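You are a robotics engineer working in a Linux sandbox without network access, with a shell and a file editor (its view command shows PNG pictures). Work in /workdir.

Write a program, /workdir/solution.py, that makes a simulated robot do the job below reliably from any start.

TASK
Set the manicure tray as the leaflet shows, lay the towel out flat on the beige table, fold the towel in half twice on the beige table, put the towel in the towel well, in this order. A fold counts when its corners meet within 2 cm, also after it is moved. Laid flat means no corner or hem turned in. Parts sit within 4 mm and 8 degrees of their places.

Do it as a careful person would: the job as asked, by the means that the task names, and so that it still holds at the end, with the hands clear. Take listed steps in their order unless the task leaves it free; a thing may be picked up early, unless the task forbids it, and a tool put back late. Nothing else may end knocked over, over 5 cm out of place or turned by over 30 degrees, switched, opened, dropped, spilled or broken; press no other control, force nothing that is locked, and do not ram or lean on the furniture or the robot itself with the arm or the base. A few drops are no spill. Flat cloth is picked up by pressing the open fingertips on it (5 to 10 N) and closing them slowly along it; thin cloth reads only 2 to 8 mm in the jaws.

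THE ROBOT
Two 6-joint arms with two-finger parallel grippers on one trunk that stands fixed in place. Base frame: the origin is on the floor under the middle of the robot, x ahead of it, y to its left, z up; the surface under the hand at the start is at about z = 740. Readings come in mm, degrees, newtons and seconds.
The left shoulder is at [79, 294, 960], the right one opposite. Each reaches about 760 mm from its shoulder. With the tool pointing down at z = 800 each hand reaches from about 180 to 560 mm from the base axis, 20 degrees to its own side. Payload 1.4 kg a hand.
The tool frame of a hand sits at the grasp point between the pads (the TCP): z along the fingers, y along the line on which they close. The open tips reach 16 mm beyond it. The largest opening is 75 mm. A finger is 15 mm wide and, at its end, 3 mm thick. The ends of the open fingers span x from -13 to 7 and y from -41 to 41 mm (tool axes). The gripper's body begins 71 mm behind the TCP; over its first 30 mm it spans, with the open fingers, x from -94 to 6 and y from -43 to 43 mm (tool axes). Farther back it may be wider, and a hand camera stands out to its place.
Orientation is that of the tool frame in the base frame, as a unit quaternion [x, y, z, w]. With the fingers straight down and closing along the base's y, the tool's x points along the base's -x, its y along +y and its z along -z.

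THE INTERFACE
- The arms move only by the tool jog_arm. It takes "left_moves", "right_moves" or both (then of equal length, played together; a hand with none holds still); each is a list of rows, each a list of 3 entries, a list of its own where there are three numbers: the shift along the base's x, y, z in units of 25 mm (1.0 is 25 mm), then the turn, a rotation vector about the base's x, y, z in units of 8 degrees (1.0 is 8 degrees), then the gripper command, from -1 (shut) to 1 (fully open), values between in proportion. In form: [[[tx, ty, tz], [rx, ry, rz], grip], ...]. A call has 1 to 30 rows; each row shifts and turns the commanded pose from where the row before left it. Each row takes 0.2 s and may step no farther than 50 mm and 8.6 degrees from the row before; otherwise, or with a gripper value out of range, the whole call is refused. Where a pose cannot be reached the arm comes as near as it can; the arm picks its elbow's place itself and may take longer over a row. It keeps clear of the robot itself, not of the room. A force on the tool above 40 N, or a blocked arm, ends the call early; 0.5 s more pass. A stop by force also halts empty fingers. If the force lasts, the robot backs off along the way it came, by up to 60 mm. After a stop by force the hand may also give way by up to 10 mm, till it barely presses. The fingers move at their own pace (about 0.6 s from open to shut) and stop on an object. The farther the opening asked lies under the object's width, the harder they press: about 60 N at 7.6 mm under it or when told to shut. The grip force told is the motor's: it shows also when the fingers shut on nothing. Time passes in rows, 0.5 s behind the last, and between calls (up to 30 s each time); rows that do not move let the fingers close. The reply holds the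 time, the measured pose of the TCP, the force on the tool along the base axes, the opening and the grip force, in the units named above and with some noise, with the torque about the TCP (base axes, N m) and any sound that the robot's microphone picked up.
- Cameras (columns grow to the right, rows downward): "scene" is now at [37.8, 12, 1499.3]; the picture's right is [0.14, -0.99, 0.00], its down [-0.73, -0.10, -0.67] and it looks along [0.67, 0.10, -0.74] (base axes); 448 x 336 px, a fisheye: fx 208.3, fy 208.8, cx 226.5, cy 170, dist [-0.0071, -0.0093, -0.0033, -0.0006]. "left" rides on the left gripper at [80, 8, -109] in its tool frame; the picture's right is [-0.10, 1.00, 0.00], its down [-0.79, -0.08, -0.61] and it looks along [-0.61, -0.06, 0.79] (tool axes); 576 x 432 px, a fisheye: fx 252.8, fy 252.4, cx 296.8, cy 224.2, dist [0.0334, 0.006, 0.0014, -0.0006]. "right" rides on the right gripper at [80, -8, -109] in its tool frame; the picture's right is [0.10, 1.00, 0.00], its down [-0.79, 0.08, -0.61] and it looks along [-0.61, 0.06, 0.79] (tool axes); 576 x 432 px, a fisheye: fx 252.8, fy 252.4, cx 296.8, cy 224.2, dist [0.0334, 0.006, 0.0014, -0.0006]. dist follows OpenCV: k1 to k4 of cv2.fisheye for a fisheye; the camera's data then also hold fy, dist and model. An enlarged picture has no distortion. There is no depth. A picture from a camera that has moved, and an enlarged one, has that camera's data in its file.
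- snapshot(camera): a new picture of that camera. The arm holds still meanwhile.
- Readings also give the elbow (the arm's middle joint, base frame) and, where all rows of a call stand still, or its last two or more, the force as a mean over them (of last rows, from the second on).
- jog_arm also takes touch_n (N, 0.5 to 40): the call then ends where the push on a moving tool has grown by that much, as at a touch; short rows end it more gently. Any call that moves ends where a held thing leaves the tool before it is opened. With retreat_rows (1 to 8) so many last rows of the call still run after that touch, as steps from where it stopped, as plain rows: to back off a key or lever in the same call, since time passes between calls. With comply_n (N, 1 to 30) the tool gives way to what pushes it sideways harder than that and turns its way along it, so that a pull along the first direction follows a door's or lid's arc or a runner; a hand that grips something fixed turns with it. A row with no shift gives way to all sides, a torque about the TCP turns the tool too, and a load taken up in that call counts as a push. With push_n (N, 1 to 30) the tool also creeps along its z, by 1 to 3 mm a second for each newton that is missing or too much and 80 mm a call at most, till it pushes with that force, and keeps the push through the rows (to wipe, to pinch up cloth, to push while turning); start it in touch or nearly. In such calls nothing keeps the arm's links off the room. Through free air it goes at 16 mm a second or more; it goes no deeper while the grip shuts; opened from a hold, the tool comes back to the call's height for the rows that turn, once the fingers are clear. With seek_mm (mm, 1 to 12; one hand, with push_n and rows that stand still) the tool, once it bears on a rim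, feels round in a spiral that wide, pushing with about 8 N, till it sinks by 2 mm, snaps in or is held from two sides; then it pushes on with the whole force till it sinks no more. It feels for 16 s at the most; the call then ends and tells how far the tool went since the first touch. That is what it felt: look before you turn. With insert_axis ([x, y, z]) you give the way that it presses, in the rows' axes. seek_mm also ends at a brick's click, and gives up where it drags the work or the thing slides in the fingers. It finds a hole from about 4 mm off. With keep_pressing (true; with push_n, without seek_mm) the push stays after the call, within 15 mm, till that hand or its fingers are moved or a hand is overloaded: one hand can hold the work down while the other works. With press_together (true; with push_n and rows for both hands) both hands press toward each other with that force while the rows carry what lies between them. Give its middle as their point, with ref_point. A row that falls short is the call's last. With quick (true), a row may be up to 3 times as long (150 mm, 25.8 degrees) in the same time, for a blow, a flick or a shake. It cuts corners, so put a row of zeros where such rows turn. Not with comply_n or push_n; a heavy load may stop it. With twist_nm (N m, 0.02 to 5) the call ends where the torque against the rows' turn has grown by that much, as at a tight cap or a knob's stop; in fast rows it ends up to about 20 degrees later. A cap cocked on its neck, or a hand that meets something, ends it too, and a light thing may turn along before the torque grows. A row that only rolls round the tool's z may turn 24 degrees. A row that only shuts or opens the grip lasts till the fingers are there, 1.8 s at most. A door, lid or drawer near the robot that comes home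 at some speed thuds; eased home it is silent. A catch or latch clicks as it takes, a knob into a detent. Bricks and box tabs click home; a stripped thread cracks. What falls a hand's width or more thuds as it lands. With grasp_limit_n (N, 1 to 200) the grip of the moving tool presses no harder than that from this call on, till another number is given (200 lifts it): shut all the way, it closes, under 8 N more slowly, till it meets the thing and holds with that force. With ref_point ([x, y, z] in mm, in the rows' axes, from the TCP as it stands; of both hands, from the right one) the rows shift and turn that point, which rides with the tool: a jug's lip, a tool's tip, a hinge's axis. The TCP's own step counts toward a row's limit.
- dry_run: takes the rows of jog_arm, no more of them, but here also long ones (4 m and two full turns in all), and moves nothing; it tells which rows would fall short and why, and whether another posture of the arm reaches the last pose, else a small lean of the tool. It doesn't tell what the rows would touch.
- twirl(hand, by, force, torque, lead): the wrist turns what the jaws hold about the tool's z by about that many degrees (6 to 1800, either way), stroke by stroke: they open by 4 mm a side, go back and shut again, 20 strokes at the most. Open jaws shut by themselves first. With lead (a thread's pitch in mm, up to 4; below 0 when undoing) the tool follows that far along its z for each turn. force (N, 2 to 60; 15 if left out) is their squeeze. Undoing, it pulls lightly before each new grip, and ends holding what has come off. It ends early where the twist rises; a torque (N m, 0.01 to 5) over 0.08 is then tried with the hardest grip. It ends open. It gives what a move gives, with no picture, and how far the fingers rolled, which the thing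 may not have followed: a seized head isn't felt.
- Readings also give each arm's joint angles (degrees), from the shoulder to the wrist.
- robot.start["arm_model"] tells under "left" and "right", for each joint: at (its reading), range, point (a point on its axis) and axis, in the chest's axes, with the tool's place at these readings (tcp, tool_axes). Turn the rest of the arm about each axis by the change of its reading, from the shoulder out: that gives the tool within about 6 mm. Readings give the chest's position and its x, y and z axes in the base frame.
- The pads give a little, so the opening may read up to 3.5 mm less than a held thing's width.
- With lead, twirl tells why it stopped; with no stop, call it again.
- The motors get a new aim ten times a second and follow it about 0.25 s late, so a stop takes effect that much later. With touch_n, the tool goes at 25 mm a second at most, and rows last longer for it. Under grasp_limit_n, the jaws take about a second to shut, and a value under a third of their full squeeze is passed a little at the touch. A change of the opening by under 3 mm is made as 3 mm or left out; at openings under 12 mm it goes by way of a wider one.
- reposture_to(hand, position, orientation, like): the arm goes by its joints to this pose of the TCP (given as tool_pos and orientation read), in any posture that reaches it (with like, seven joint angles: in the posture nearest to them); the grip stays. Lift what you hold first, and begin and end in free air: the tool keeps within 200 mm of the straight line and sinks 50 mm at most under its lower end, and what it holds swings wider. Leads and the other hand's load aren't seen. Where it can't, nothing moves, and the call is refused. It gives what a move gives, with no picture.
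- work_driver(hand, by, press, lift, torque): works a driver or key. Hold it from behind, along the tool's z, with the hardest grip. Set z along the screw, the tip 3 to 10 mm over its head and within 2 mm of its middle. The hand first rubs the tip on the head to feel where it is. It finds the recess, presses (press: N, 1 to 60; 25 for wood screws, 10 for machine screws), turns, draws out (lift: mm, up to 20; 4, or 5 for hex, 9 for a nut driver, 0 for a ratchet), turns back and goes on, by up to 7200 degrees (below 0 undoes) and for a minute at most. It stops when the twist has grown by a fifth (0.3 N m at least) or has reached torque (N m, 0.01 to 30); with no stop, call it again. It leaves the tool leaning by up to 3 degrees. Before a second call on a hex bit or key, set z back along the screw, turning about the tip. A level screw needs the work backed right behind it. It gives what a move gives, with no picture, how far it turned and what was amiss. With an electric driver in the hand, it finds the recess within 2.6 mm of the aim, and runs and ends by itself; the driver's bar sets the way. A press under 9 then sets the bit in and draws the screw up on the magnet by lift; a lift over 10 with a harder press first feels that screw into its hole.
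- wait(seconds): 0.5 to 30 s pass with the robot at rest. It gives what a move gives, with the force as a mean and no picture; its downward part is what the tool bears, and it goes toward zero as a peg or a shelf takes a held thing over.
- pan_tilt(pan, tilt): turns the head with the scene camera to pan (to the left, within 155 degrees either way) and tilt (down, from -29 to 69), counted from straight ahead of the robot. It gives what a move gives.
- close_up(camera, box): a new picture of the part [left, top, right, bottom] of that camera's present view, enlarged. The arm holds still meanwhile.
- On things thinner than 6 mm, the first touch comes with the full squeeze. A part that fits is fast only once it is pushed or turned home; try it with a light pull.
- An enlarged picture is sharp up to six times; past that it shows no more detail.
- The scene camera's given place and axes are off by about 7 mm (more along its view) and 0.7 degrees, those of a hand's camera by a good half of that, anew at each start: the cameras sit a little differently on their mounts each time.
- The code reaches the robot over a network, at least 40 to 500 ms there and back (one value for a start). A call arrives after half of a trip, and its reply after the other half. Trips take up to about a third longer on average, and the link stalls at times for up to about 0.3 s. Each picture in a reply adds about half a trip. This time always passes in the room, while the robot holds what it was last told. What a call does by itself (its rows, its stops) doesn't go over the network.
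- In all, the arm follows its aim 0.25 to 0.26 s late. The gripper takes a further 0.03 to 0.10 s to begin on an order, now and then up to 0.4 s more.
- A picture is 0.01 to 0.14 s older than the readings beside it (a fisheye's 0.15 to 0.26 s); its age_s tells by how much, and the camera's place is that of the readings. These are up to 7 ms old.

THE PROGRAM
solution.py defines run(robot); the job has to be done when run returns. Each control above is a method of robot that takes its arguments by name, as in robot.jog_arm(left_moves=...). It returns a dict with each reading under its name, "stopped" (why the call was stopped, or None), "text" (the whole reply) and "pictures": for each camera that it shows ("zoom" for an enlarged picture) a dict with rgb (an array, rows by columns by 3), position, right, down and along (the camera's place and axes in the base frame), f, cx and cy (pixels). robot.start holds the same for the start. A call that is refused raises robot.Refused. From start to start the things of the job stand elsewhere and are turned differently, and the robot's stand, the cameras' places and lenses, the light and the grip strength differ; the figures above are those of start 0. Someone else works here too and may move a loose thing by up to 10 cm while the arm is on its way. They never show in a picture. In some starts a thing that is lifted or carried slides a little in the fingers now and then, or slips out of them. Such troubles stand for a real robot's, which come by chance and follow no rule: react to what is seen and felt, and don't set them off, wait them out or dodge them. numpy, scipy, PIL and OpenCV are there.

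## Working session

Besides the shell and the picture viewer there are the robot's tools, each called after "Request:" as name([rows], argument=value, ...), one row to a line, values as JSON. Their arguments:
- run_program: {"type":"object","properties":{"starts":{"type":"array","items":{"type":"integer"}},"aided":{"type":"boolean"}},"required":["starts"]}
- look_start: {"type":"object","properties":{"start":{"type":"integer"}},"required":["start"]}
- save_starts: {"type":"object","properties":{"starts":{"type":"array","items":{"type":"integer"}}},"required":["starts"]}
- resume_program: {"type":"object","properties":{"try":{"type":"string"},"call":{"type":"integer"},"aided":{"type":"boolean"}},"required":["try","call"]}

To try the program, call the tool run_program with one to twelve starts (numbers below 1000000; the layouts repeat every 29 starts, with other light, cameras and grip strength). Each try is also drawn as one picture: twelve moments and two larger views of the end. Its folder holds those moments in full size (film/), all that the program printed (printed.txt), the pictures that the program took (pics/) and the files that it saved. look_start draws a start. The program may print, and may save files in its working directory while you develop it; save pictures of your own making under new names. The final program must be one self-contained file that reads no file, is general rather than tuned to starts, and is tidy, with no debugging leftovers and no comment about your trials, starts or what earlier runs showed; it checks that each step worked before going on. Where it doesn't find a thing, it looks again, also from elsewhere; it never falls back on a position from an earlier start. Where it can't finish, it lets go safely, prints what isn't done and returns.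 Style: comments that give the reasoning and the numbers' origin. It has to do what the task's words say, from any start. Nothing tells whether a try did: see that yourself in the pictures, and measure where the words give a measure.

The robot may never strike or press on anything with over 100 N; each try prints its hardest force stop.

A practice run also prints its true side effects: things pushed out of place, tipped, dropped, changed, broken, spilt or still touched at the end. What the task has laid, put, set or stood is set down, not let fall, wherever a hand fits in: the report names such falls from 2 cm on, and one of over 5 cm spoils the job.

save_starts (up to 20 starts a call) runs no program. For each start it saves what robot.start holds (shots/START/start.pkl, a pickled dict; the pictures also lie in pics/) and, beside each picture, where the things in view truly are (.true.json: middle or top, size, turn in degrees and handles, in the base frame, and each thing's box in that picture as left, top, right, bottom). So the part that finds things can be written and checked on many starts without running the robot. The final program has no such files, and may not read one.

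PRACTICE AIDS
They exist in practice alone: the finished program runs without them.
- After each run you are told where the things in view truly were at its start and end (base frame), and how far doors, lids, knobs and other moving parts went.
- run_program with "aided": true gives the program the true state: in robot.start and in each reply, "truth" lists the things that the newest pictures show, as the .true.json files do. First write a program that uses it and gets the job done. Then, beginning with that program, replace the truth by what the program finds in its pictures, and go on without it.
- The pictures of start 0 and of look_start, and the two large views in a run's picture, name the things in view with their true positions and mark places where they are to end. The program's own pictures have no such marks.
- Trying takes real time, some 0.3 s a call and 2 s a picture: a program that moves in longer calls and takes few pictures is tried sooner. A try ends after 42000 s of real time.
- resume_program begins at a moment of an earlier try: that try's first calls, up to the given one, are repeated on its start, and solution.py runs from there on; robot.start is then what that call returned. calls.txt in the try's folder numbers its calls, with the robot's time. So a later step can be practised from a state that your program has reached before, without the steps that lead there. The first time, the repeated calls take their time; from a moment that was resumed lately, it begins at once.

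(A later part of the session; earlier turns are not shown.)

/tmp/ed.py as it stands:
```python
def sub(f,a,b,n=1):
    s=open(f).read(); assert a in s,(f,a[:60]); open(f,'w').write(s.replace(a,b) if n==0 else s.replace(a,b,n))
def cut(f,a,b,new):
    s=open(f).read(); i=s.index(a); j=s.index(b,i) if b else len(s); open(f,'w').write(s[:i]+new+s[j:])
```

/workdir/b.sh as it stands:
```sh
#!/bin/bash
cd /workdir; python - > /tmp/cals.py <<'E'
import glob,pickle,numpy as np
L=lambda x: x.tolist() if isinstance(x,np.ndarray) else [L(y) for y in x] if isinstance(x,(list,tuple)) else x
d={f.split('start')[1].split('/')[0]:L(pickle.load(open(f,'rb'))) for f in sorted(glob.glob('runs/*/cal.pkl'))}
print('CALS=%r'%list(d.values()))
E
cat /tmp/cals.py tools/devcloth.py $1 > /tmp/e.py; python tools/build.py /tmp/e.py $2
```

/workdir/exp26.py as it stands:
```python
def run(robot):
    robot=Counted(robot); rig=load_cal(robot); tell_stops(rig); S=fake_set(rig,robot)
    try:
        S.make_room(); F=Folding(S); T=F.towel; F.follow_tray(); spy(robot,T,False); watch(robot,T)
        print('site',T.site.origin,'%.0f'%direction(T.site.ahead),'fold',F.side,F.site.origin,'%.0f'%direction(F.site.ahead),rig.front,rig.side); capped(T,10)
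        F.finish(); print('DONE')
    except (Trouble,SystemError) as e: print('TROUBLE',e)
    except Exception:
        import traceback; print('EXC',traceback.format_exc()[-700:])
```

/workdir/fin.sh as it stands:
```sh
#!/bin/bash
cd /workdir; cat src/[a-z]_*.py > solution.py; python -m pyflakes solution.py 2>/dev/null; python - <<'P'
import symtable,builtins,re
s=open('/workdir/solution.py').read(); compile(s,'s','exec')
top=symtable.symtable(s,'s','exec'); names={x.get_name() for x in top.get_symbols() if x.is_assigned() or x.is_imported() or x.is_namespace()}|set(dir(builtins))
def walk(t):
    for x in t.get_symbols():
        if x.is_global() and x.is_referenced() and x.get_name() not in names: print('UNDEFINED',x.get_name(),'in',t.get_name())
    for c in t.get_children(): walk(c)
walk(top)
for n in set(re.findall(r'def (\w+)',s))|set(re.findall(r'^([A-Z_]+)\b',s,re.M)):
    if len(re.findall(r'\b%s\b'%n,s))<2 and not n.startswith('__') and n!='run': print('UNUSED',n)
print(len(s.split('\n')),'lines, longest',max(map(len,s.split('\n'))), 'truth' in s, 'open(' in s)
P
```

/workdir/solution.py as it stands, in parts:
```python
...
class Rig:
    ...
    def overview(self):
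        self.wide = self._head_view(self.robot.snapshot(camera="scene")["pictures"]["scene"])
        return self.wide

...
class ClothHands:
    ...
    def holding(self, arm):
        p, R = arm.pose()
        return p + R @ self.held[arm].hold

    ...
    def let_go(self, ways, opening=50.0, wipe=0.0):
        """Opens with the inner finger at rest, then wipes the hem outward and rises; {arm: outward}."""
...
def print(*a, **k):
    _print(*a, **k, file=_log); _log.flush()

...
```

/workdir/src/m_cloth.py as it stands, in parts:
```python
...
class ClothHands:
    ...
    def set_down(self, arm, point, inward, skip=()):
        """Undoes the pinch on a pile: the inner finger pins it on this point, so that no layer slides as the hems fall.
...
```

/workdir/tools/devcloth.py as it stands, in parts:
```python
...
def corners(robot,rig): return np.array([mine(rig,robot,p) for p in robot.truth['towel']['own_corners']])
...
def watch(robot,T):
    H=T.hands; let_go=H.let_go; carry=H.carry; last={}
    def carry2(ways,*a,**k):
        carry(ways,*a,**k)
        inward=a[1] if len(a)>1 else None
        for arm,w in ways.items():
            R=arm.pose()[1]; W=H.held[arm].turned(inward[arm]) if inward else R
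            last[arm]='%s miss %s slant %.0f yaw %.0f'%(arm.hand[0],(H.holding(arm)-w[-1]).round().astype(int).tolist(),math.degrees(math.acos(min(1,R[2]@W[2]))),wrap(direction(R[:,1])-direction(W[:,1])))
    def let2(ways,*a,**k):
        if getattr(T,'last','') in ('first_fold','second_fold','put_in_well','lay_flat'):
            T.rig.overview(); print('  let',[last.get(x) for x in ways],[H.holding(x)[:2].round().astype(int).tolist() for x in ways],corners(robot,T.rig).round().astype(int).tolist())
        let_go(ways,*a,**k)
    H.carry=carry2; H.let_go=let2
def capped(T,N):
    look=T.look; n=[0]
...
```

```bash
cd /workdir && cat src/n_towel.py
```

```text
TOWEL_LONG, TOWEL_SHORT = 332.0, 260.0
DEPTH, INSET = 40.0, 15.0                       # a corner is pinned this far behind its hem and from its side
HANG = TOWEL_LONG - DEPTH
TAUT = 4.0                                      # the hands carry a hem this much farther apart than they took it
LEFT_SHOULDER, HEAD, RIGHT_SHOULDER = np.array([[60.0, 300.0], [40.0, 0.0], [60.0, -300.0]])


class Outline:
    """The towel's outline on the table, in mm, with its pointed places."""

    def __init__(self, points):
        self.points = points                    # 1 mm apart, anticlockwise
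        self.area = abs(cv2.contourArea(points.astype(np.float32)))
        self.middle = points.mean(0)
        self.heading = 0.0                      # about which way the towel is known to point

    def angles(self, span):
        """The inner angle at each point between the points span mm before and after it."""
        back, on = np.roll(self.points, span, 0) - self.points, np.roll(self.points, -span, 0) - self.points
        return np.degrees(np.arctan2(on[:, 0] * back[:, 1] - on[:, 1] * back[:, 0], (on * back).sum(1))) % 360

    def tips(self):
        sharp = self.angles(6) + self.angles(10) + self.angles(18)
        least = sharp == ndimage.minimum_filter1d(sharp, 41, mode="wrap")
        return [Tip(self, k) for k in np.nonzero(least & (self.angles(10) < 140))[0]]

    def end(self, way):
        """The tip that lies farthest that way; a sharp one may lie 30 mm short of a blunt one."""
        return max(self.tips() + [Tip(self, (self.points @ way).argmax())], key=lambda tip: tip.xy @ way + 30 * (tip.angle < 110))

    def nearest(self, xy):
        return np.linalg.norm(self.points - xy, axis=1).argmin()

    def edge_hold(self, k):
        """A hold on a straight side, where one layer lies or two."""
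        inward = left_of(unit(self.points[(k + 25) % len(self.points)] - self.points[k - 25]))
        return self.points[k] + DEPTH * inward, inward, DEPTH + 14, 1.5, 20

    def stretch(self, first, last):
        """The points from one index on to another."""
        return self.points[np.arange(first, first + (last - first) % len(self.points) + 1) % len(self.points)]

    def bow(self, first, last):
        """How far the outline from one tip on to another strays from the straight line."""
        return np.abs((self.stretch(first.index, last.index) - first.xy) @ left_of(unit(last.xy - first.xy))).max()

    def rectangle(self):
        """Middle, the axis nearest to the heading, and the sizes along and across it."""
        middle, sizes, turn = cv2.minAreaRect(self.points.astype(np.float32))
        swap = abs(wrap(turn - self.heading, 180)) > 45
        return np.array(middle), rz(self.heading + wrap(turn - self.heading, 90))[:2, 0], np.array(sizes[::-1] if swap else sizes)

    def sides(self):
        """Like rectangle, for a folded towel: the axis is square to the crease at the far side, and the left and
        right sides are as they run in the near half, since the tube at a crease stands 15 mm high and seems to jut out."""
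        middle, ahead, (length, width) = self.rectangle()
        u, v = ((self.points - middle) @ np.c_[ahead, left_of(ahead)]).T
        crease = (u > length / 4) & (np.abs(v) < width / 2 - 25)
        ahead = unit(ahead - np.polyfit(v[crease], u[crease], 1)[0] * left_of(ahead))
        u, v = ((self.points - middle) @ np.c_[ahead, left_of(ahead)]).T
        left, right = (np.median(v[(np.abs(u + length / 4 - 8) < length / 4 - 8) & (v * side > 40)]) for side in (1, -1))
        return middle + (left + right) / 2 * left_of(ahead), ahead, np.array([length, left - right])


class Tip:
    """A pointed place on an outline. It is crisp if two straight hems meet there squarely."""

    def __init__(self, outline, index):
        self.index, self.xy = index, outline.points[index]
        before, after = outline.stretch(index - 45, index - 8), outline.stretch(index + 8, index + 45)
        self.inward = unit(unit(before[20] - self.xy) + unit(after[-21] - self.xy))
        if self.inward @ left_of(after[0] - before[-1]) < 0:
            self.inward = -self.inward
        self.hems = ways = unit(before[:10].mean(0) - before[-10:].mean(0)), unit(after[-10:].mean(0) - after[:10].mean(0))
        self.angle = math.degrees(math.acos(np.clip(ways[0] @ ways[1], -1, 1)))
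        blunt = max(abs((self.xy - side.mean(0)) @ left_of(way)) for side, way in zip((before, after), ways))
        self.crisp = bool(abs(self.angle - 90) < 17 and blunt < 5)

    def square_up(self, outline):
        """Takes a curled or blunt tip for a right angle whose second side lies true."""
        side = unit(outline.stretch(self.index + 60, self.index + 80).mean(0) - outline.stretch(self.index + 20, self.index + 40).mean(0))
        self.hems, self.inward, self.crisp = (left_of(side), side), unit(left_of(side) + side), True
        self.xy = (outline.stretch(self.index - 40, self.index + 40) @ np.transpose(self.hems)).min(0) @ self.hems

    def holds(self):
        """Holds that close across the tip, where it is wider than the open jaws."""
        return [(mm, self.xy + mm * self.inward, left_of(self.inward), 46.0, 0, 90) for mm in (32, 50)]


class Hem:
    """Two corners, in the outline's order, by which the hands can hang the towel up, and the ways to hold each.

    A hold is (inset from the end, place, inward, opening, layers, give). The best ones sweep one layer up from
    the hem of a corner that lies square; the others close on a point near the tip, from any side. Unless the
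    corners are opposite ones, the weave runs at 45 degrees to a tip; held otherwise, the towel's side curls in."""

    def __init__(self, first, last, opposite=False):
        self.length = np.linalg.norm(last.xy - first.xy)
        along = (last.xy - first.xy) / self.length
        self.inward, self.ends = left_of(along), []
        for tip, way, (own_way, own_inward) in ((first, along, first.hems[::-1]), (last, -along, last.hems)):
            square = [(mm, tip.xy + DEPTH * own_inward + mm * own_way, own_inward, DEPTH + 14, 1, 30) for mm in (INSET, 30, 48)]
            weave = self.inward if opposite else unit(tip.inward + (way @ along) * left_of(tip.inward))
            self.ends.append(square * int(tip.crisp and own_way @ way > 0.3) + [(0.7 * hold[0], hold[1], weave, *hold[3:]) for hold in tip.holds()])
        # The right hand takes the end that is nearer to it.
        self.sense = 1 if np.linalg.norm(first.xy - RIGHT_SHOULDER) > np.linalg.norm(last.xy - RIGHT_SHOULDER) else -1
        self.ends = self.ends[::-self.sense]
        self.holds = self.across = self.beside = None
        self.skim = 0.0


def begun_hem(outline):
    """The hem that runs to the left from a heap's nearest corner.

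    It is followed for 183 mm, well short of its other corner, where the next hem lies
    beneath. As it may be turned under there, two layers are taken."""
    corner = outline.end(np.array([-1.0, 0.0]))
    before = np.linalg.norm(outline.stretch(corner.index + 1, corner.index)[::-1] - corner.xy, axis=1)
    end = Tip(outline, (corner.index - (before > min(183, before.max() - 5)).argmax()) % len(before))
    if not corner.crisp:
        corner.square_up(outline)
    hem = Hem(end, corner)
    hem.ends[int(hem.sense > 0)] = [(TOWEL_SHORT - 1.08 * hem.length, end.xy + 30 * hem.inward, hem.inward, 58.0, 2, 30)]
    return hem


def hems_from(outline, corner):
    """The hems from a known corner to the crisp tips that point at it, the shortest first."""
    tips = [tip for tip in outline.tips() if tip.crisp and 190 < np.linalg.norm(tip.xy - corner.xy) < TOWEL_LONG + 20
            and max(way @ unit(corner.xy - tip.xy) for way in tip.hems) > 0.8]
    hems = [Hem(tip, corner) if tip.inward @ left_of(corner.xy - tip.xy) > 0 else Hem(corner, tip) for tip in tips]
    return sorted(hems, key=lambda hem: hem.length)


def part_hems(outline):
    """The short hems that face the robot from a crisp corner, the longest first.

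    Where one bends off before its other corner, or that is hard to get at, up to 120 mm of it may hang loose."""
    hems, bends = [], outline.angles(15) < 148
    for corner in [tip for tip in outline.tips() if tip.crisp]:
        hems += [hem for hem in hems_from(outline, corner) if hem.length < TOWEL_SHORT - 28]
        for way in (1, -1):
            run = (corner.index + way * np.arange(TOWEL_SHORT + 15, dtype=int)) % len(bends)
            shows = 40 + bends[run[40:]].argmax()
            hem = Hem(*(corner, Tip(outline, run[shows]))[::way])
            spans = [mm for mm in (shows - 15, shows - 45, shows - 75) if 140 <= mm <= TOWEL_SHORT - INSET]
            hem.ends[int(hem.sense != way)] = [(TOWEL_SHORT - mm, outline.points[run[mm]] + DEPTH * hem.inward, hem.inward, DEPTH + 14, 1, 30)
                                               for mm in spans]
            hems += [hem] * bool(spans)
    return sorted((hem for hem in hems if hem.inward[0] > 0.7), key=lambda hem: -hem.length)


def whole_hems(outline):
    """The short hems that show from corner to corner, the nearest first. A wavy one is up to 28 mm shorter."""
    tips = [tip for tip in outline.tips() if tip.crisp]
    hems = [Hem(a, b) for a in tips for b in tips if -28 < np.linalg.norm(a.xy - b.xy) - TOWEL_SHORT < 22
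            and outline.bow(a, b) < 22 and a.hems[1] @ unit(b.xy - a.xy) > 0.85 and b.hems[0] @ unit(a.xy - b.xy) > 0.85]
    return sorted(hems, key=lambda hem: -hem.inward[0])


class Site:
    """A place for the flat towel: its near right corner, and the ways along and across it."""

    def __init__(self, origin, ahead):
        self.origin, self.ahead, self.left = np.array(origin), np.array(ahead), left_of(ahead)

    def at(self, along, across):
        return self.origin + along * self.ahead + across * self.left

    def reach(self, radius):
        """How far along the right hem the right hand gets, within this radius of its shoulder."""
        d = self.at(0, INSET) - RIGHT_SHOULDER
        return math.sqrt(max(radius ** 2 - (d @ self.left) ** 2, 0.0)) - d @ self.ahead


def sites(rig, length):
    """Sites between the tray and the wall with their costs, the best first.

    They are turned so that the right hand reaches along all of one: it gets 740 mm from its
    shoulder in the air, and 650 mm on the table."""
    x, y, turn = combinations(np.arange(230, 365, 10.0), np.arange(0, 340, 8.0), np.arange(-20, 11, 5.0))
    axes, origin = rz(turn), np.c_[x, y, np.full(len(x), CLOTH_Z)]

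    def place(along, across):
        return origin + along * axes[..., 0] + across * axes[..., 1]

    border = np.array([place(u, 0) for u in range(0, length + 1, 30)] + [place(u, v) for u in (0, length) for v in range(0, 261, 52)])
    things = np.min([solid.distance(border) for name, solid in rig.room.solids.items() if name != "wall"], (0, 1))
    front, wall = border[..., 0].min(0) - rig.front, rig.side - border[..., 1].max(0)
    short = [(740 - np.linalg.norm(place(length, INSET)[:, :2] - RIGHT_SHOULDER, axis=1), 1.0), (things - 30, 0.4), (front - 28, 0.5),
             (630 - np.linalg.norm(place(DEPTH, INSET)[:, :2] - RIGHT_SHOULDER, axis=1), 2.0), (wall - 50, np.where(x < rig.front + 215, 1.0, 0.3)),
             (things - 10, 20.0), (front - 12, 5.0), (wall - 10, 5.0), (x - 245, 0.3), (-turn, 0.5 * (length > TOWEL_LONG))]
    cost = 0.3 * np.abs(turn) + 0.05 * x + 0.01 * y - sum(weight * np.minimum(room, 0) for room, weight in short)
    return [(cost[k], Site(origin[k, :2], axes[k, :2, 0])) for k in np.argsort(cost)[:200]]


class Towel:
    def __init__(self, rig):
        self.rig, self.hands = rig, ClothHands(rig)
        self.left, self.right = rig.arms["left"], rig.arms["right"]
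        self.site = self.patch = self.plan = None

    def choose_site(self):
        """A site at which both hands can take the near corners, even if these land 15 mm off."""
        best = np.inf, None
        for cost, site in sites(self.rig, 360):
            for arm, across in ((self.right, INSET), (self.left, TOWEL_SHORT - INSET)):
                for along, off in ((DEPTH - 15, -8), (DEPTH + 15, 15)):
                    ways = cost < best[0] and self.hands.pinches(arm, site.at(along, across + off), site.ahead, DEPTH + 14, 1, 30)
                    cost += 0.1 * ways[0].cost if ways else 40
            best = min(best, (cost, site), key=lambda choice: choice[0])
        return best[1]

    @staticmethod
    def purple(rgb, table):
        c = log_colour(rgb) - table
        return np.minimum(c[..., 2] - c[..., 1], 3 * (c[..., 0] - c[..., 1]) + 0.3)

    def look(self):
        self.rig.rest_both()
        return self.rig.look_round(self.see)

    def rough_plan(self):
        return Plan(self.rig.overview(), (100, -700), (950, 640), CLOTH_Z, 4.0)

    def see(self):
        rig, plan = self.rig, self.rough_plan()
        self.patch = self.purple(plan.rgb, rig.table_colour()) > 0.25
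        rough = self.outline(plan, rig.table_colour()).points
        low, high = rough.min(0) - 25, rough.max(0) + 25
        view = rig.close_view(np.array([[x, y, CLOTH_Z] for x in (low[0], high[0]) for y in (low[1], high[1])]), 0)
        self.plan = Plan(view, low, high, CLOTH_Z - 1, 0.7)
        return self.outline(self.plan, rig.table_colour())

    def still_there(self):
        """Raises if over 15 square cm of purple now show more than 16 mm from where it was seen."""
        now = self.purple(self.rough_plan().rgb, self.rig.table_colour()) > 0.4
        if (ndimage.binary_opening(now, iterations=2) & ~ndimage.binary_dilation(self.patch, iterations=4)).sum() > 95:
            raise Trouble("the towel has been moved")

    def outline(self, plan, table):
        """The outline of the largest purple patch, drawn half way between its colour and the table's."""
        score = cv2.GaussianBlur(self.purple(plan.rgb, table) * plan.seen, (0, 0), 0.8)
        level = 0.5 * np.median(score[score > 0.3]) if (score > 0.3).any() else 1.0
        rings = cv2.findContours((score > level).astype(np.uint8), cv2.RETR_EXTERNAL, cv2.CHAIN_APPROX_NONE)[0]
        ring = max(rings, key=cv2.contourArea, default=None)
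        if ring is None or cv2.contourArea(ring) * plan.mm ** 2 < 2000:
            raise Trouble("the towel is not in view")
        ring = ring[:, 0] if cv2.contourArea(ring, oriented=True) > 0 else ring[::-1, 0]
        ring = ndimage.gaussian_filter1d(plan.to_mm(ring), 1.2, axis=0, mode="wrap")
        along = np.r_[0, np.cumsum(np.linalg.norm(np.diff(np.vstack([ring, ring[:1]]), axis=0), axis=1))]
        return Outline(np.array([np.interp(np.arange(0, along[-1]), along[:-1], c, period=along[-1]) for c in ring.T]).T)

    def set_back(self, outline, corner, along, outward):
        """How far the top layer's edge lies behind the outermost one, beside a corner of the folded towel.

        Its shadow ends in the innermost rise of light; with none in sight, the edges are flush."""
        u, v = ((outline.points - corner) @ np.c_[along, outward]).T
< truncated lines 261-268 >
...(corner - HEAD) @ outward / 750 - 1.7

    def is_flat(self, outline):
        sizes = np.sort(outline.rectangle()[2])
        return (sum(tip.crisp for tip in outline.tips()) == 4 and outline.area > 0.92 * sizes.prod()
                and outline.area > 0.955 * TOWEL_LONG * TOWEL_SHORT and outline.points[:, 0].min() > self.rig.front + 5)

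    def plan_hem(self, hem, site=None):
        """Picks a hold for each hand such that both fit at once; tells whether there is such a pair."""
        site, hands = site or self.site, self.hands
        goals = [(site.at(DEPTH + 15, across), hem.sense * site.ahead) for across in (INSET, TOWEL_SHORT - INSET)]
        best = np.inf
        for right_inset, *right in hem.ends[0]:
            # The best pinch at each pitch: the steeper ones leave the left hand more room.
            for pinch in list({way.pitch: way for way in hands.pinches(self.right, *right, goals[0], (), hem.skim)[::-1]}.values())[::-1]:
                joints = [self.right.inverse(*pose) for pose in (pinch.hover(), pinch.pose(10.0))]
                centres, radii = arm_shapes(self.right, joints, pinch.opening)
                shapes = [(centres[:, k], radii + 3) for k in (0, 1)]
                for left_inset, *left in hem.ends[1]:
                    # Each mm of cloth that hangs beyond a hand counts like one of crowding.
                    cost = pinch.cost + 2 * (right_inset + left_inset) + 60 * ((not right[3]) + (not left[3]))
                    ways = hands.pinches(self.left, *left, goals[1], shapes, hem.skim) if cost + 8 < best else []
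                    if ways and cost + ways[0].cost < best:
                        best, hem.beside = cost + ways[0].cost, shapes
                        hem.holds = {self.right: (*right, goals[0]), self.left: (*left, goals[1])}
                        hem.across = {self.right: right_inset, self.left: TOWEL_SHORT + TAUT - left_inset}
        return best < np.inf

    def take_hem(self, hem):
        self.hands.take(self.left, *hem.holds[self.left], hem.beside, self.still_there, hem.skim)
        self.hands.take(self.right, *hem.holds[self.right], check=self.still_there, skim=hem.skim)
        self.hands.carry({arm: [self.hands.holding(arm) + 60 * UP] for arm in hem.holds}, 22)

    def carry_hem(self, hem, way, step, level=0, still=2, site=None):
        """Both hands take the held hem through points given as (along the site, height)."""
        site = site or self.site
        ways = {arm: np.array([at(site.at(along, hem.across[arm]), TABLE_Z + height)
                               for along, height in way]) for arm in (self.right, self.left)}
        # High up, the left hand has to pass the window sill.
        high = (ways[self.left][:, 2] > 900) & (ways[self.left][:, 0] < self.rig.front + 290)
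        ways[self.left][high, 1] = np.minimum(ways[self.left][high, 1], self.rig.side - 66)
        self.hands.carry(ways, step, {arm: hem.sense * site.ahead for arm in ways}, level, still)

    def lay_down(self, hem, hang, overrun=110.0):
        """Lays what hangs from both hands toward the robot, dragging it a little to smooth it.

        If the right hand cannot begin far enough out, they end up to overrun mm nearer, or a pleat would stay."""
        far = min(hang + 95, self.site.reach(738))
        end = DEPTH + 2 - np.clip(hang + 63 - far, 0, overrun)
        self.carry_hem(hem, [(far / 2, HANG + 55), (far, hang + 40)], 24, still=4)
        self.carry_hem(hem, [(far - 5, hang + 10), (far - 150, hang - 55), (end + 58, 70), (end, DROP)], 16, 1)
        self.hands.settle()
        self.hands.let_go({self.right: -self.site.ahead, self.left: -self.site.ahead})

    def lay_flat(self, hem):
        self.take_hem(hem)
        self.lay_down(hem, HANG)

    def lay_across(self, hem):
        """Hangs the towel from any two corners and lays it down: then a hem runs ahead from the right one."""
        self.take_hem(hem)
        span = np.linalg.norm(self.hands.holding(self.left) - self.hands.holding(self.right))
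        hem.across = {self.right: 25.0, self.left: min(35 + span, max(self.rig.side - 60 - self.site.origin[1], 245))}
        self.lay_down(hem, 265.0, 0.0)

    def turn_over(self, hem):
        """Hangs the towel from a short hem and lays it away from the robot: the free hem comes to lie near.

        The way falls slowly at first, so that the free hem trails and is not overrun."""
        self.take_hem(hem)
        self.carry_hem(hem, [(40, HANG + 60), (-20, HANG + 60)], 24, still=4)
        far, end = min(HANG + 20, self.site.reach(730)), min(HANG + 20, self.site.reach(675))
        self.carry_hem(hem, [(-10, HANG + 25), (180, HANG - 50), (far, max(60, HANG + 60 - far)), (end, 16)], 16, 1)
        self.hands.let_go({self.right: self.site.ahead, self.left: self.site.ahead}, 40.0)

    def pull(self, hold, way, turn):
        """The left hand drags the towel along the table by one hold, and turns with it."""
        arm, inward = self.left, rz(turn)[:2, :2] @ hold[1]
        self.hands.take(arm, *hold, check=self.still_there)
        start = self.hands.holding(arm)[:2]
        self.hands.carry({arm: [at(start + 15 * unit(way), TABLE_Z + 22), at(start + way, TABLE_Z + DROP)]}, 14, {arm: inward}, 1)
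        self.hands.let_go({arm: -inward * (hold[3] > 0)})

    def crowding(self, points, room, front):
        """By how many mm these points (any number of sets) lack so much room to things, and to the table's front."""
        rig, raised = self.rig, np.concatenate([points, np.full_like(points[..., :1], CLOTH_Z)], -1)
        things = np.min([solid.distance(raised) for solid in rig.room.solids.values()], 0)
        return np.maximum(np.maximum(room - things, rig.front + front - points[..., 0]), 0).max(-1)

    def out_of_reach(self, ends):
        """Roughly by how many mm two hands fail to get at these pairs of points."""
        ends = np.stack([ends, ends[..., ::-1, :]])
        right, left = ends[..., 0, :], ends[..., 1, :]
        lacks = [np.linalg.norm(right - RIGHT_SHOULDER, axis=-1) - 590, np.linalg.norm(left - LEFT_SHOULDER, axis=-1) - 560,
                 255 - np.linalg.norm(left - LEFT_SHOULDER, axis=-1), 285 - ends[..., 0].min(-1),
                 2 * (np.abs(wrap(direction(left - right) - 65)) - 45)]
        return (np.maximum(lacks, 0).sum(0) + 2.5 * self.crowding(ends, 60, 55)).min(0)

    def plan_shift(self, outline, hem):
        """The pull that brings the hem best within reach of both hands, or None.

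        The towel slides as one sheet, and the point that trails is its centre of percussion."""
        ends = np.array([end[0][1] for end in hem.ends])
        gyration = np.mean(np.sum((outline.points - outline.middle) ** 2, 1)) / 2
        holds = [hold[1:] for end in hem.ends for hold in end[:2]]
        holds += [outline.edge_hold(k) for k in np.nonzero(outline.angles(45) > 160)[0][::35]]
        holds = [(hold, outline.middle - r * gyration / (r @ r)) for hold in holds for r in [hold[0] - outline.middle]]
        askew, length = combinations(np.arange(-60, 61, 10.0), np.arange(30, 201, 15.0))
        best = self.out_of_reach(ends) + 2 * self.crowding(outline.points[::20], 15, 15) - 5, None
        for hold, trailing in holds:
            lever = hold[0] - trailing
            ways = length[:, None] * (rz(askew)[:, :2, :2] @ unit(lever))
            turns = askew - 2 * np.degrees(np.arctan(np.tan(np.radians(askew / 2)) * np.exp(-length / np.linalg.norm(lever))))
            moved = (hold[0] + ways)[:, None] + (np.vstack([ends, hold[0], outline.points[::20]]) - hold[0]) @ rz(-turns)[:, :2, :2]
            cost = (self.out_of_reach(moved[:, :2]) + self.crowding(moved[:, 2:3], 60, 45) + 2 * self.crowding(moved[:, 3:], 15, 15)
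                    + np.maximum(np.linalg.norm(moved[:, 2] - LEFT_SHOULDER, axis=1) - 600, 0) + 0.06 * length + 0.1 * np.abs(askew))
            k = cost.argmin()
            ways_in = cost[k] < best[0] and self.hands.pinches(self.left, *hold)
            if ways_in and cost[k] + 0.1 * ways_in[0].cost < best[0]:
                best = cost[k] + 0.1 * ways_in[0].cost, (hold, ways[k], turns[k])
        return best[1]

    def shift(self, *pull):
        self.pull(*pull)

    def plan_smooth(self, outline):
        """A pull by one short hem: away from the robot if the towel lies near, else back to the site."""
        middle, ahead, (length, _) = outline.rectangle()
        short = self.site.at(length / 2 + 35, TOWEL_SHORT / 2) - middle
        way = short if short @ ahead < -45 else ahead * np.clip(2 * (TOWEL_LONG - length) + 60, 70, 115)
        return outline.edge_hold(outline.nearest(middle + ahead * np.sign(way @ ahead) * length / 2)), way, 0.0

    def smooth(self, *pull):
        """Drags a towel that is nearly flat: pleats, waves and rolled hems behind the hand run out."""
        self.pull(*pull)

    def draw_out(self, hold, skim=0.0):
        """Hangs the towel from one point and lays it toward the robot. What hung lowest, and now trails, is a corner.

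        The hanging cone is stiff and slants by up to 170 mm the way it lay, so the hand turns it to point ahead."""
        arm, site = self.left, self.site
        far, turned = site.at(min(400, 690 - site.origin[0]), 150), {arm: site.left}
        self.hands.take(arm, *hold, (site.at(200, 100), site.left), check=self.still_there, skim=skim)
        start = self.hands.holding(arm)
        # From the tray it goes sideways first, so that it does not sweep over the parts.
        way = [at(site.at(100, 150), TABLE_Z + 420)] * self.hands.on_tray + [at(far, TABLE_Z + 420)]
        self.hands.carry({arm: [start + 60 * UP, at(0.7 * start + 0.3 * way[0], TABLE_Z + 340)] + way}, 26, turned, still=4)
        way = [at(far - 90 * site.ahead, TABLE_Z + 290), at(site.at(105, 65), TABLE_Z + 80), at(site.at(55, 50), TABLE_Z + 22)]
        self.hands.carry({arm: way}, 20, turned)
        self.hands.let_go({arm: -site.ahead}, 40.0, 12.0)

    def draw_corner(self, hold, skim=0.0):
        """The same by a corner, so that the opposite corner trails."""
        self.draw_out(hold, skim)

    def next_step(self, outline, done, folded):
        """What the towel's outline allows next, and with what; done are the steps so far, None for a failed one.

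        A pinch on a heap takes all the layers under it, so only tips are pinched, and each step bares those for the
        next: any tip, a corner, two opposite corners, the corners of a long hem, of a short one, and of the other short one."""
        last, ahead = done[-1] if done else None, self.site.ahead
        hung = [step for step in done if step not in (None, self.shift, self.smooth)]
        if (hung[-1:] == [self.lay_flat] and self.lay_flat in done[-2:] and not self.is_flat(outline)
                and outline.area > max(0.6 * TOWEL_LONG * TOWEL_SHORT, 0.8 * outline.rectangle()[2].prod())):
            pull = self.plan_smooth(outline)
            if last != self.smooth or pull[1] @ ahead < 0:
                return self.smooth, pull
        hems = whole_hems(outline) * (done[-2:] != [None] * 2 and not folded)
        for hem in hems:
            if self.plan_hem(hem):
                if hem.sense > 0 and all(hold[3] for hold in hem.holds.values()) and (hung[-2:] != [self.lay_flat] * 2 or self.is_flat(outline)):
                    return self.lay_flat, (hem,)
                if done[-3:] != [self.turn_over] * 3:
                    return self.turn_over, (hem,)
        # Only after these steps, and in the heap as it is found, is the near hem known to be a short one.
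        if (hung[-1:] in ([], [self.turn_over], [self.lay_flat]) and hung[-3:] != [self.turn_over] * 3 and done[-2:] != [None] * 2
                and outline.area > 0.5 * TOWEL_LONG * TOWEL_SHORT):
            for hem in part_hems(outline):
                if self.plan_hem(hem):
                    return self.turn_over, (hem,)
        pull = hems and outline.area > 0.5 * TOWEL_LONG * TOWEL_SHORT and done[-3:] != [self.shift] * 3 and self.plan_shift(outline, hems[0])
        if pull:
            return self.shift, pull
        if not folded and len(done) < 3 and set(done) <= {None, self.shift}:
            hem = begun_hem(outline)
            if self.plan_hem(hem):
                return self.turn_over, (hem,)
            # The corner is out of the right hand's reach, or lies on the tray: it trails when the hem is drawn away.
            corner, hold, goal = hem.ends[0][-1][1], hem.ends[1][0][1:], self.site.at(130, 225)
            if self.hands.pinches(self.left, *hold):
                return self.shift, (hold, goal - hold[0], wrap(direction(goal - corner) - direction(hold[0] - corner)))
        if last in (self.draw_corner, self.lay_across) and done[-3:] != [self.lay_across] * 3:
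            corner = outline.end(-ahead - 0.7 * self.site.left)
            hems = hems_from(outline, corner)
            for hem in hems + [Hem(corner, outline.end(ahead), last == self.draw_corner)]:
                if hem.length > 190 and self.plan_hem(hem):
                    # Bowed, a long hem still spans 285 mm.
                    return self.turn_over if hem in hems and hem.length < 274 else self.lay_across, (hem,)
        tips = sorted(outline.tips(), key=lambda tip: -np.linalg.norm(tip.xy - outline.middle))
        corners = [outline.end(ahead)] * (last in (self.draw_out, self.draw_corner)) + [tip for tip in tips if tip.crisp] * (not folded)
        choices = [(step, hold) for step, some in ((self.draw_corner, corners), (self.draw_out, tips)) for tip in some
                   for hold in [hold[1:] for hold in tip.holds() if self.hands.pinches(self.left, *hold[1:])][:1]]
        choices.append((self.draw_out, (outline.middle, self.site.left, 60.0, 0, 90)))
        # After each failed step the next hold is tried.
        failed = len(done) - max((k + 1 for k, step in enumerate(done) if step), default=0)
        step, hold = choices[failed % len(choices)]
        return step, (hold,)

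    def put_down(self):
        """After a mishap: lowers what is still held on to the table, and lets go."""
        for arm in list(self.hands.held):
            if arm.opening < EMPTY:
                self.hands.let_go({arm: np.zeros(2)}, 40.0)
        held = list(self.hands.held)
        if held and max(self.hands.holding(arm)[2] for arm in held) > TABLE_Z + 80:
            if len(held) == 2:
                self.hands.let_go({held.pop(held.index(self.right)): np.zeros(2)}, 40.0)
            arm, end = held[0], self.site.at(60, 90 if held[0] is self.left else 30)
            self.rig.go_rest("right" if arm is self.left else "left")
            height = self.hands.holding(arm)[2] - TABLE_Z
            far = end + self.site.ahead * min(height, 200)
            self.hands.carry({arm: [at(far, TABLE_Z + max(height, 60)), at(end, TABLE_Z + 20)]}, 20)
        if held:
            self.hands.let_go({arm: np.zeros(2) for arm in held}, 40.0)
```

```bash
cd /workdir && python - <<'E'
import sys; sys.path.insert(0,'/tmp')
from ed import *
sub('tools/devcloth.py',"""    H.carry=carry2; H.let_go=let2
""","""    set_down=H.set_down
    def set2(arm,*a,**k):
        T.rig.overview(); print('  let',[last.get(arm)],[H.holding(arm)[:2].round().astype(int).tolist()],corners(robot,T.rig).round().astype(int).tolist())
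        H.let_go=lambda *a,**k:(print('  DROPPED'),let_go(*a,**k))
        try: set_down(arm,*a,**k)
        finally: H.let_go=let2
    H.carry=carry2; H.let_go=let2; H.set_down=set2
""")
E
./fin.sh && cp solution.py /tmp/final_080.py && ./b.sh exp26.py
```

```text
3139 lines, longest 157 False False
```

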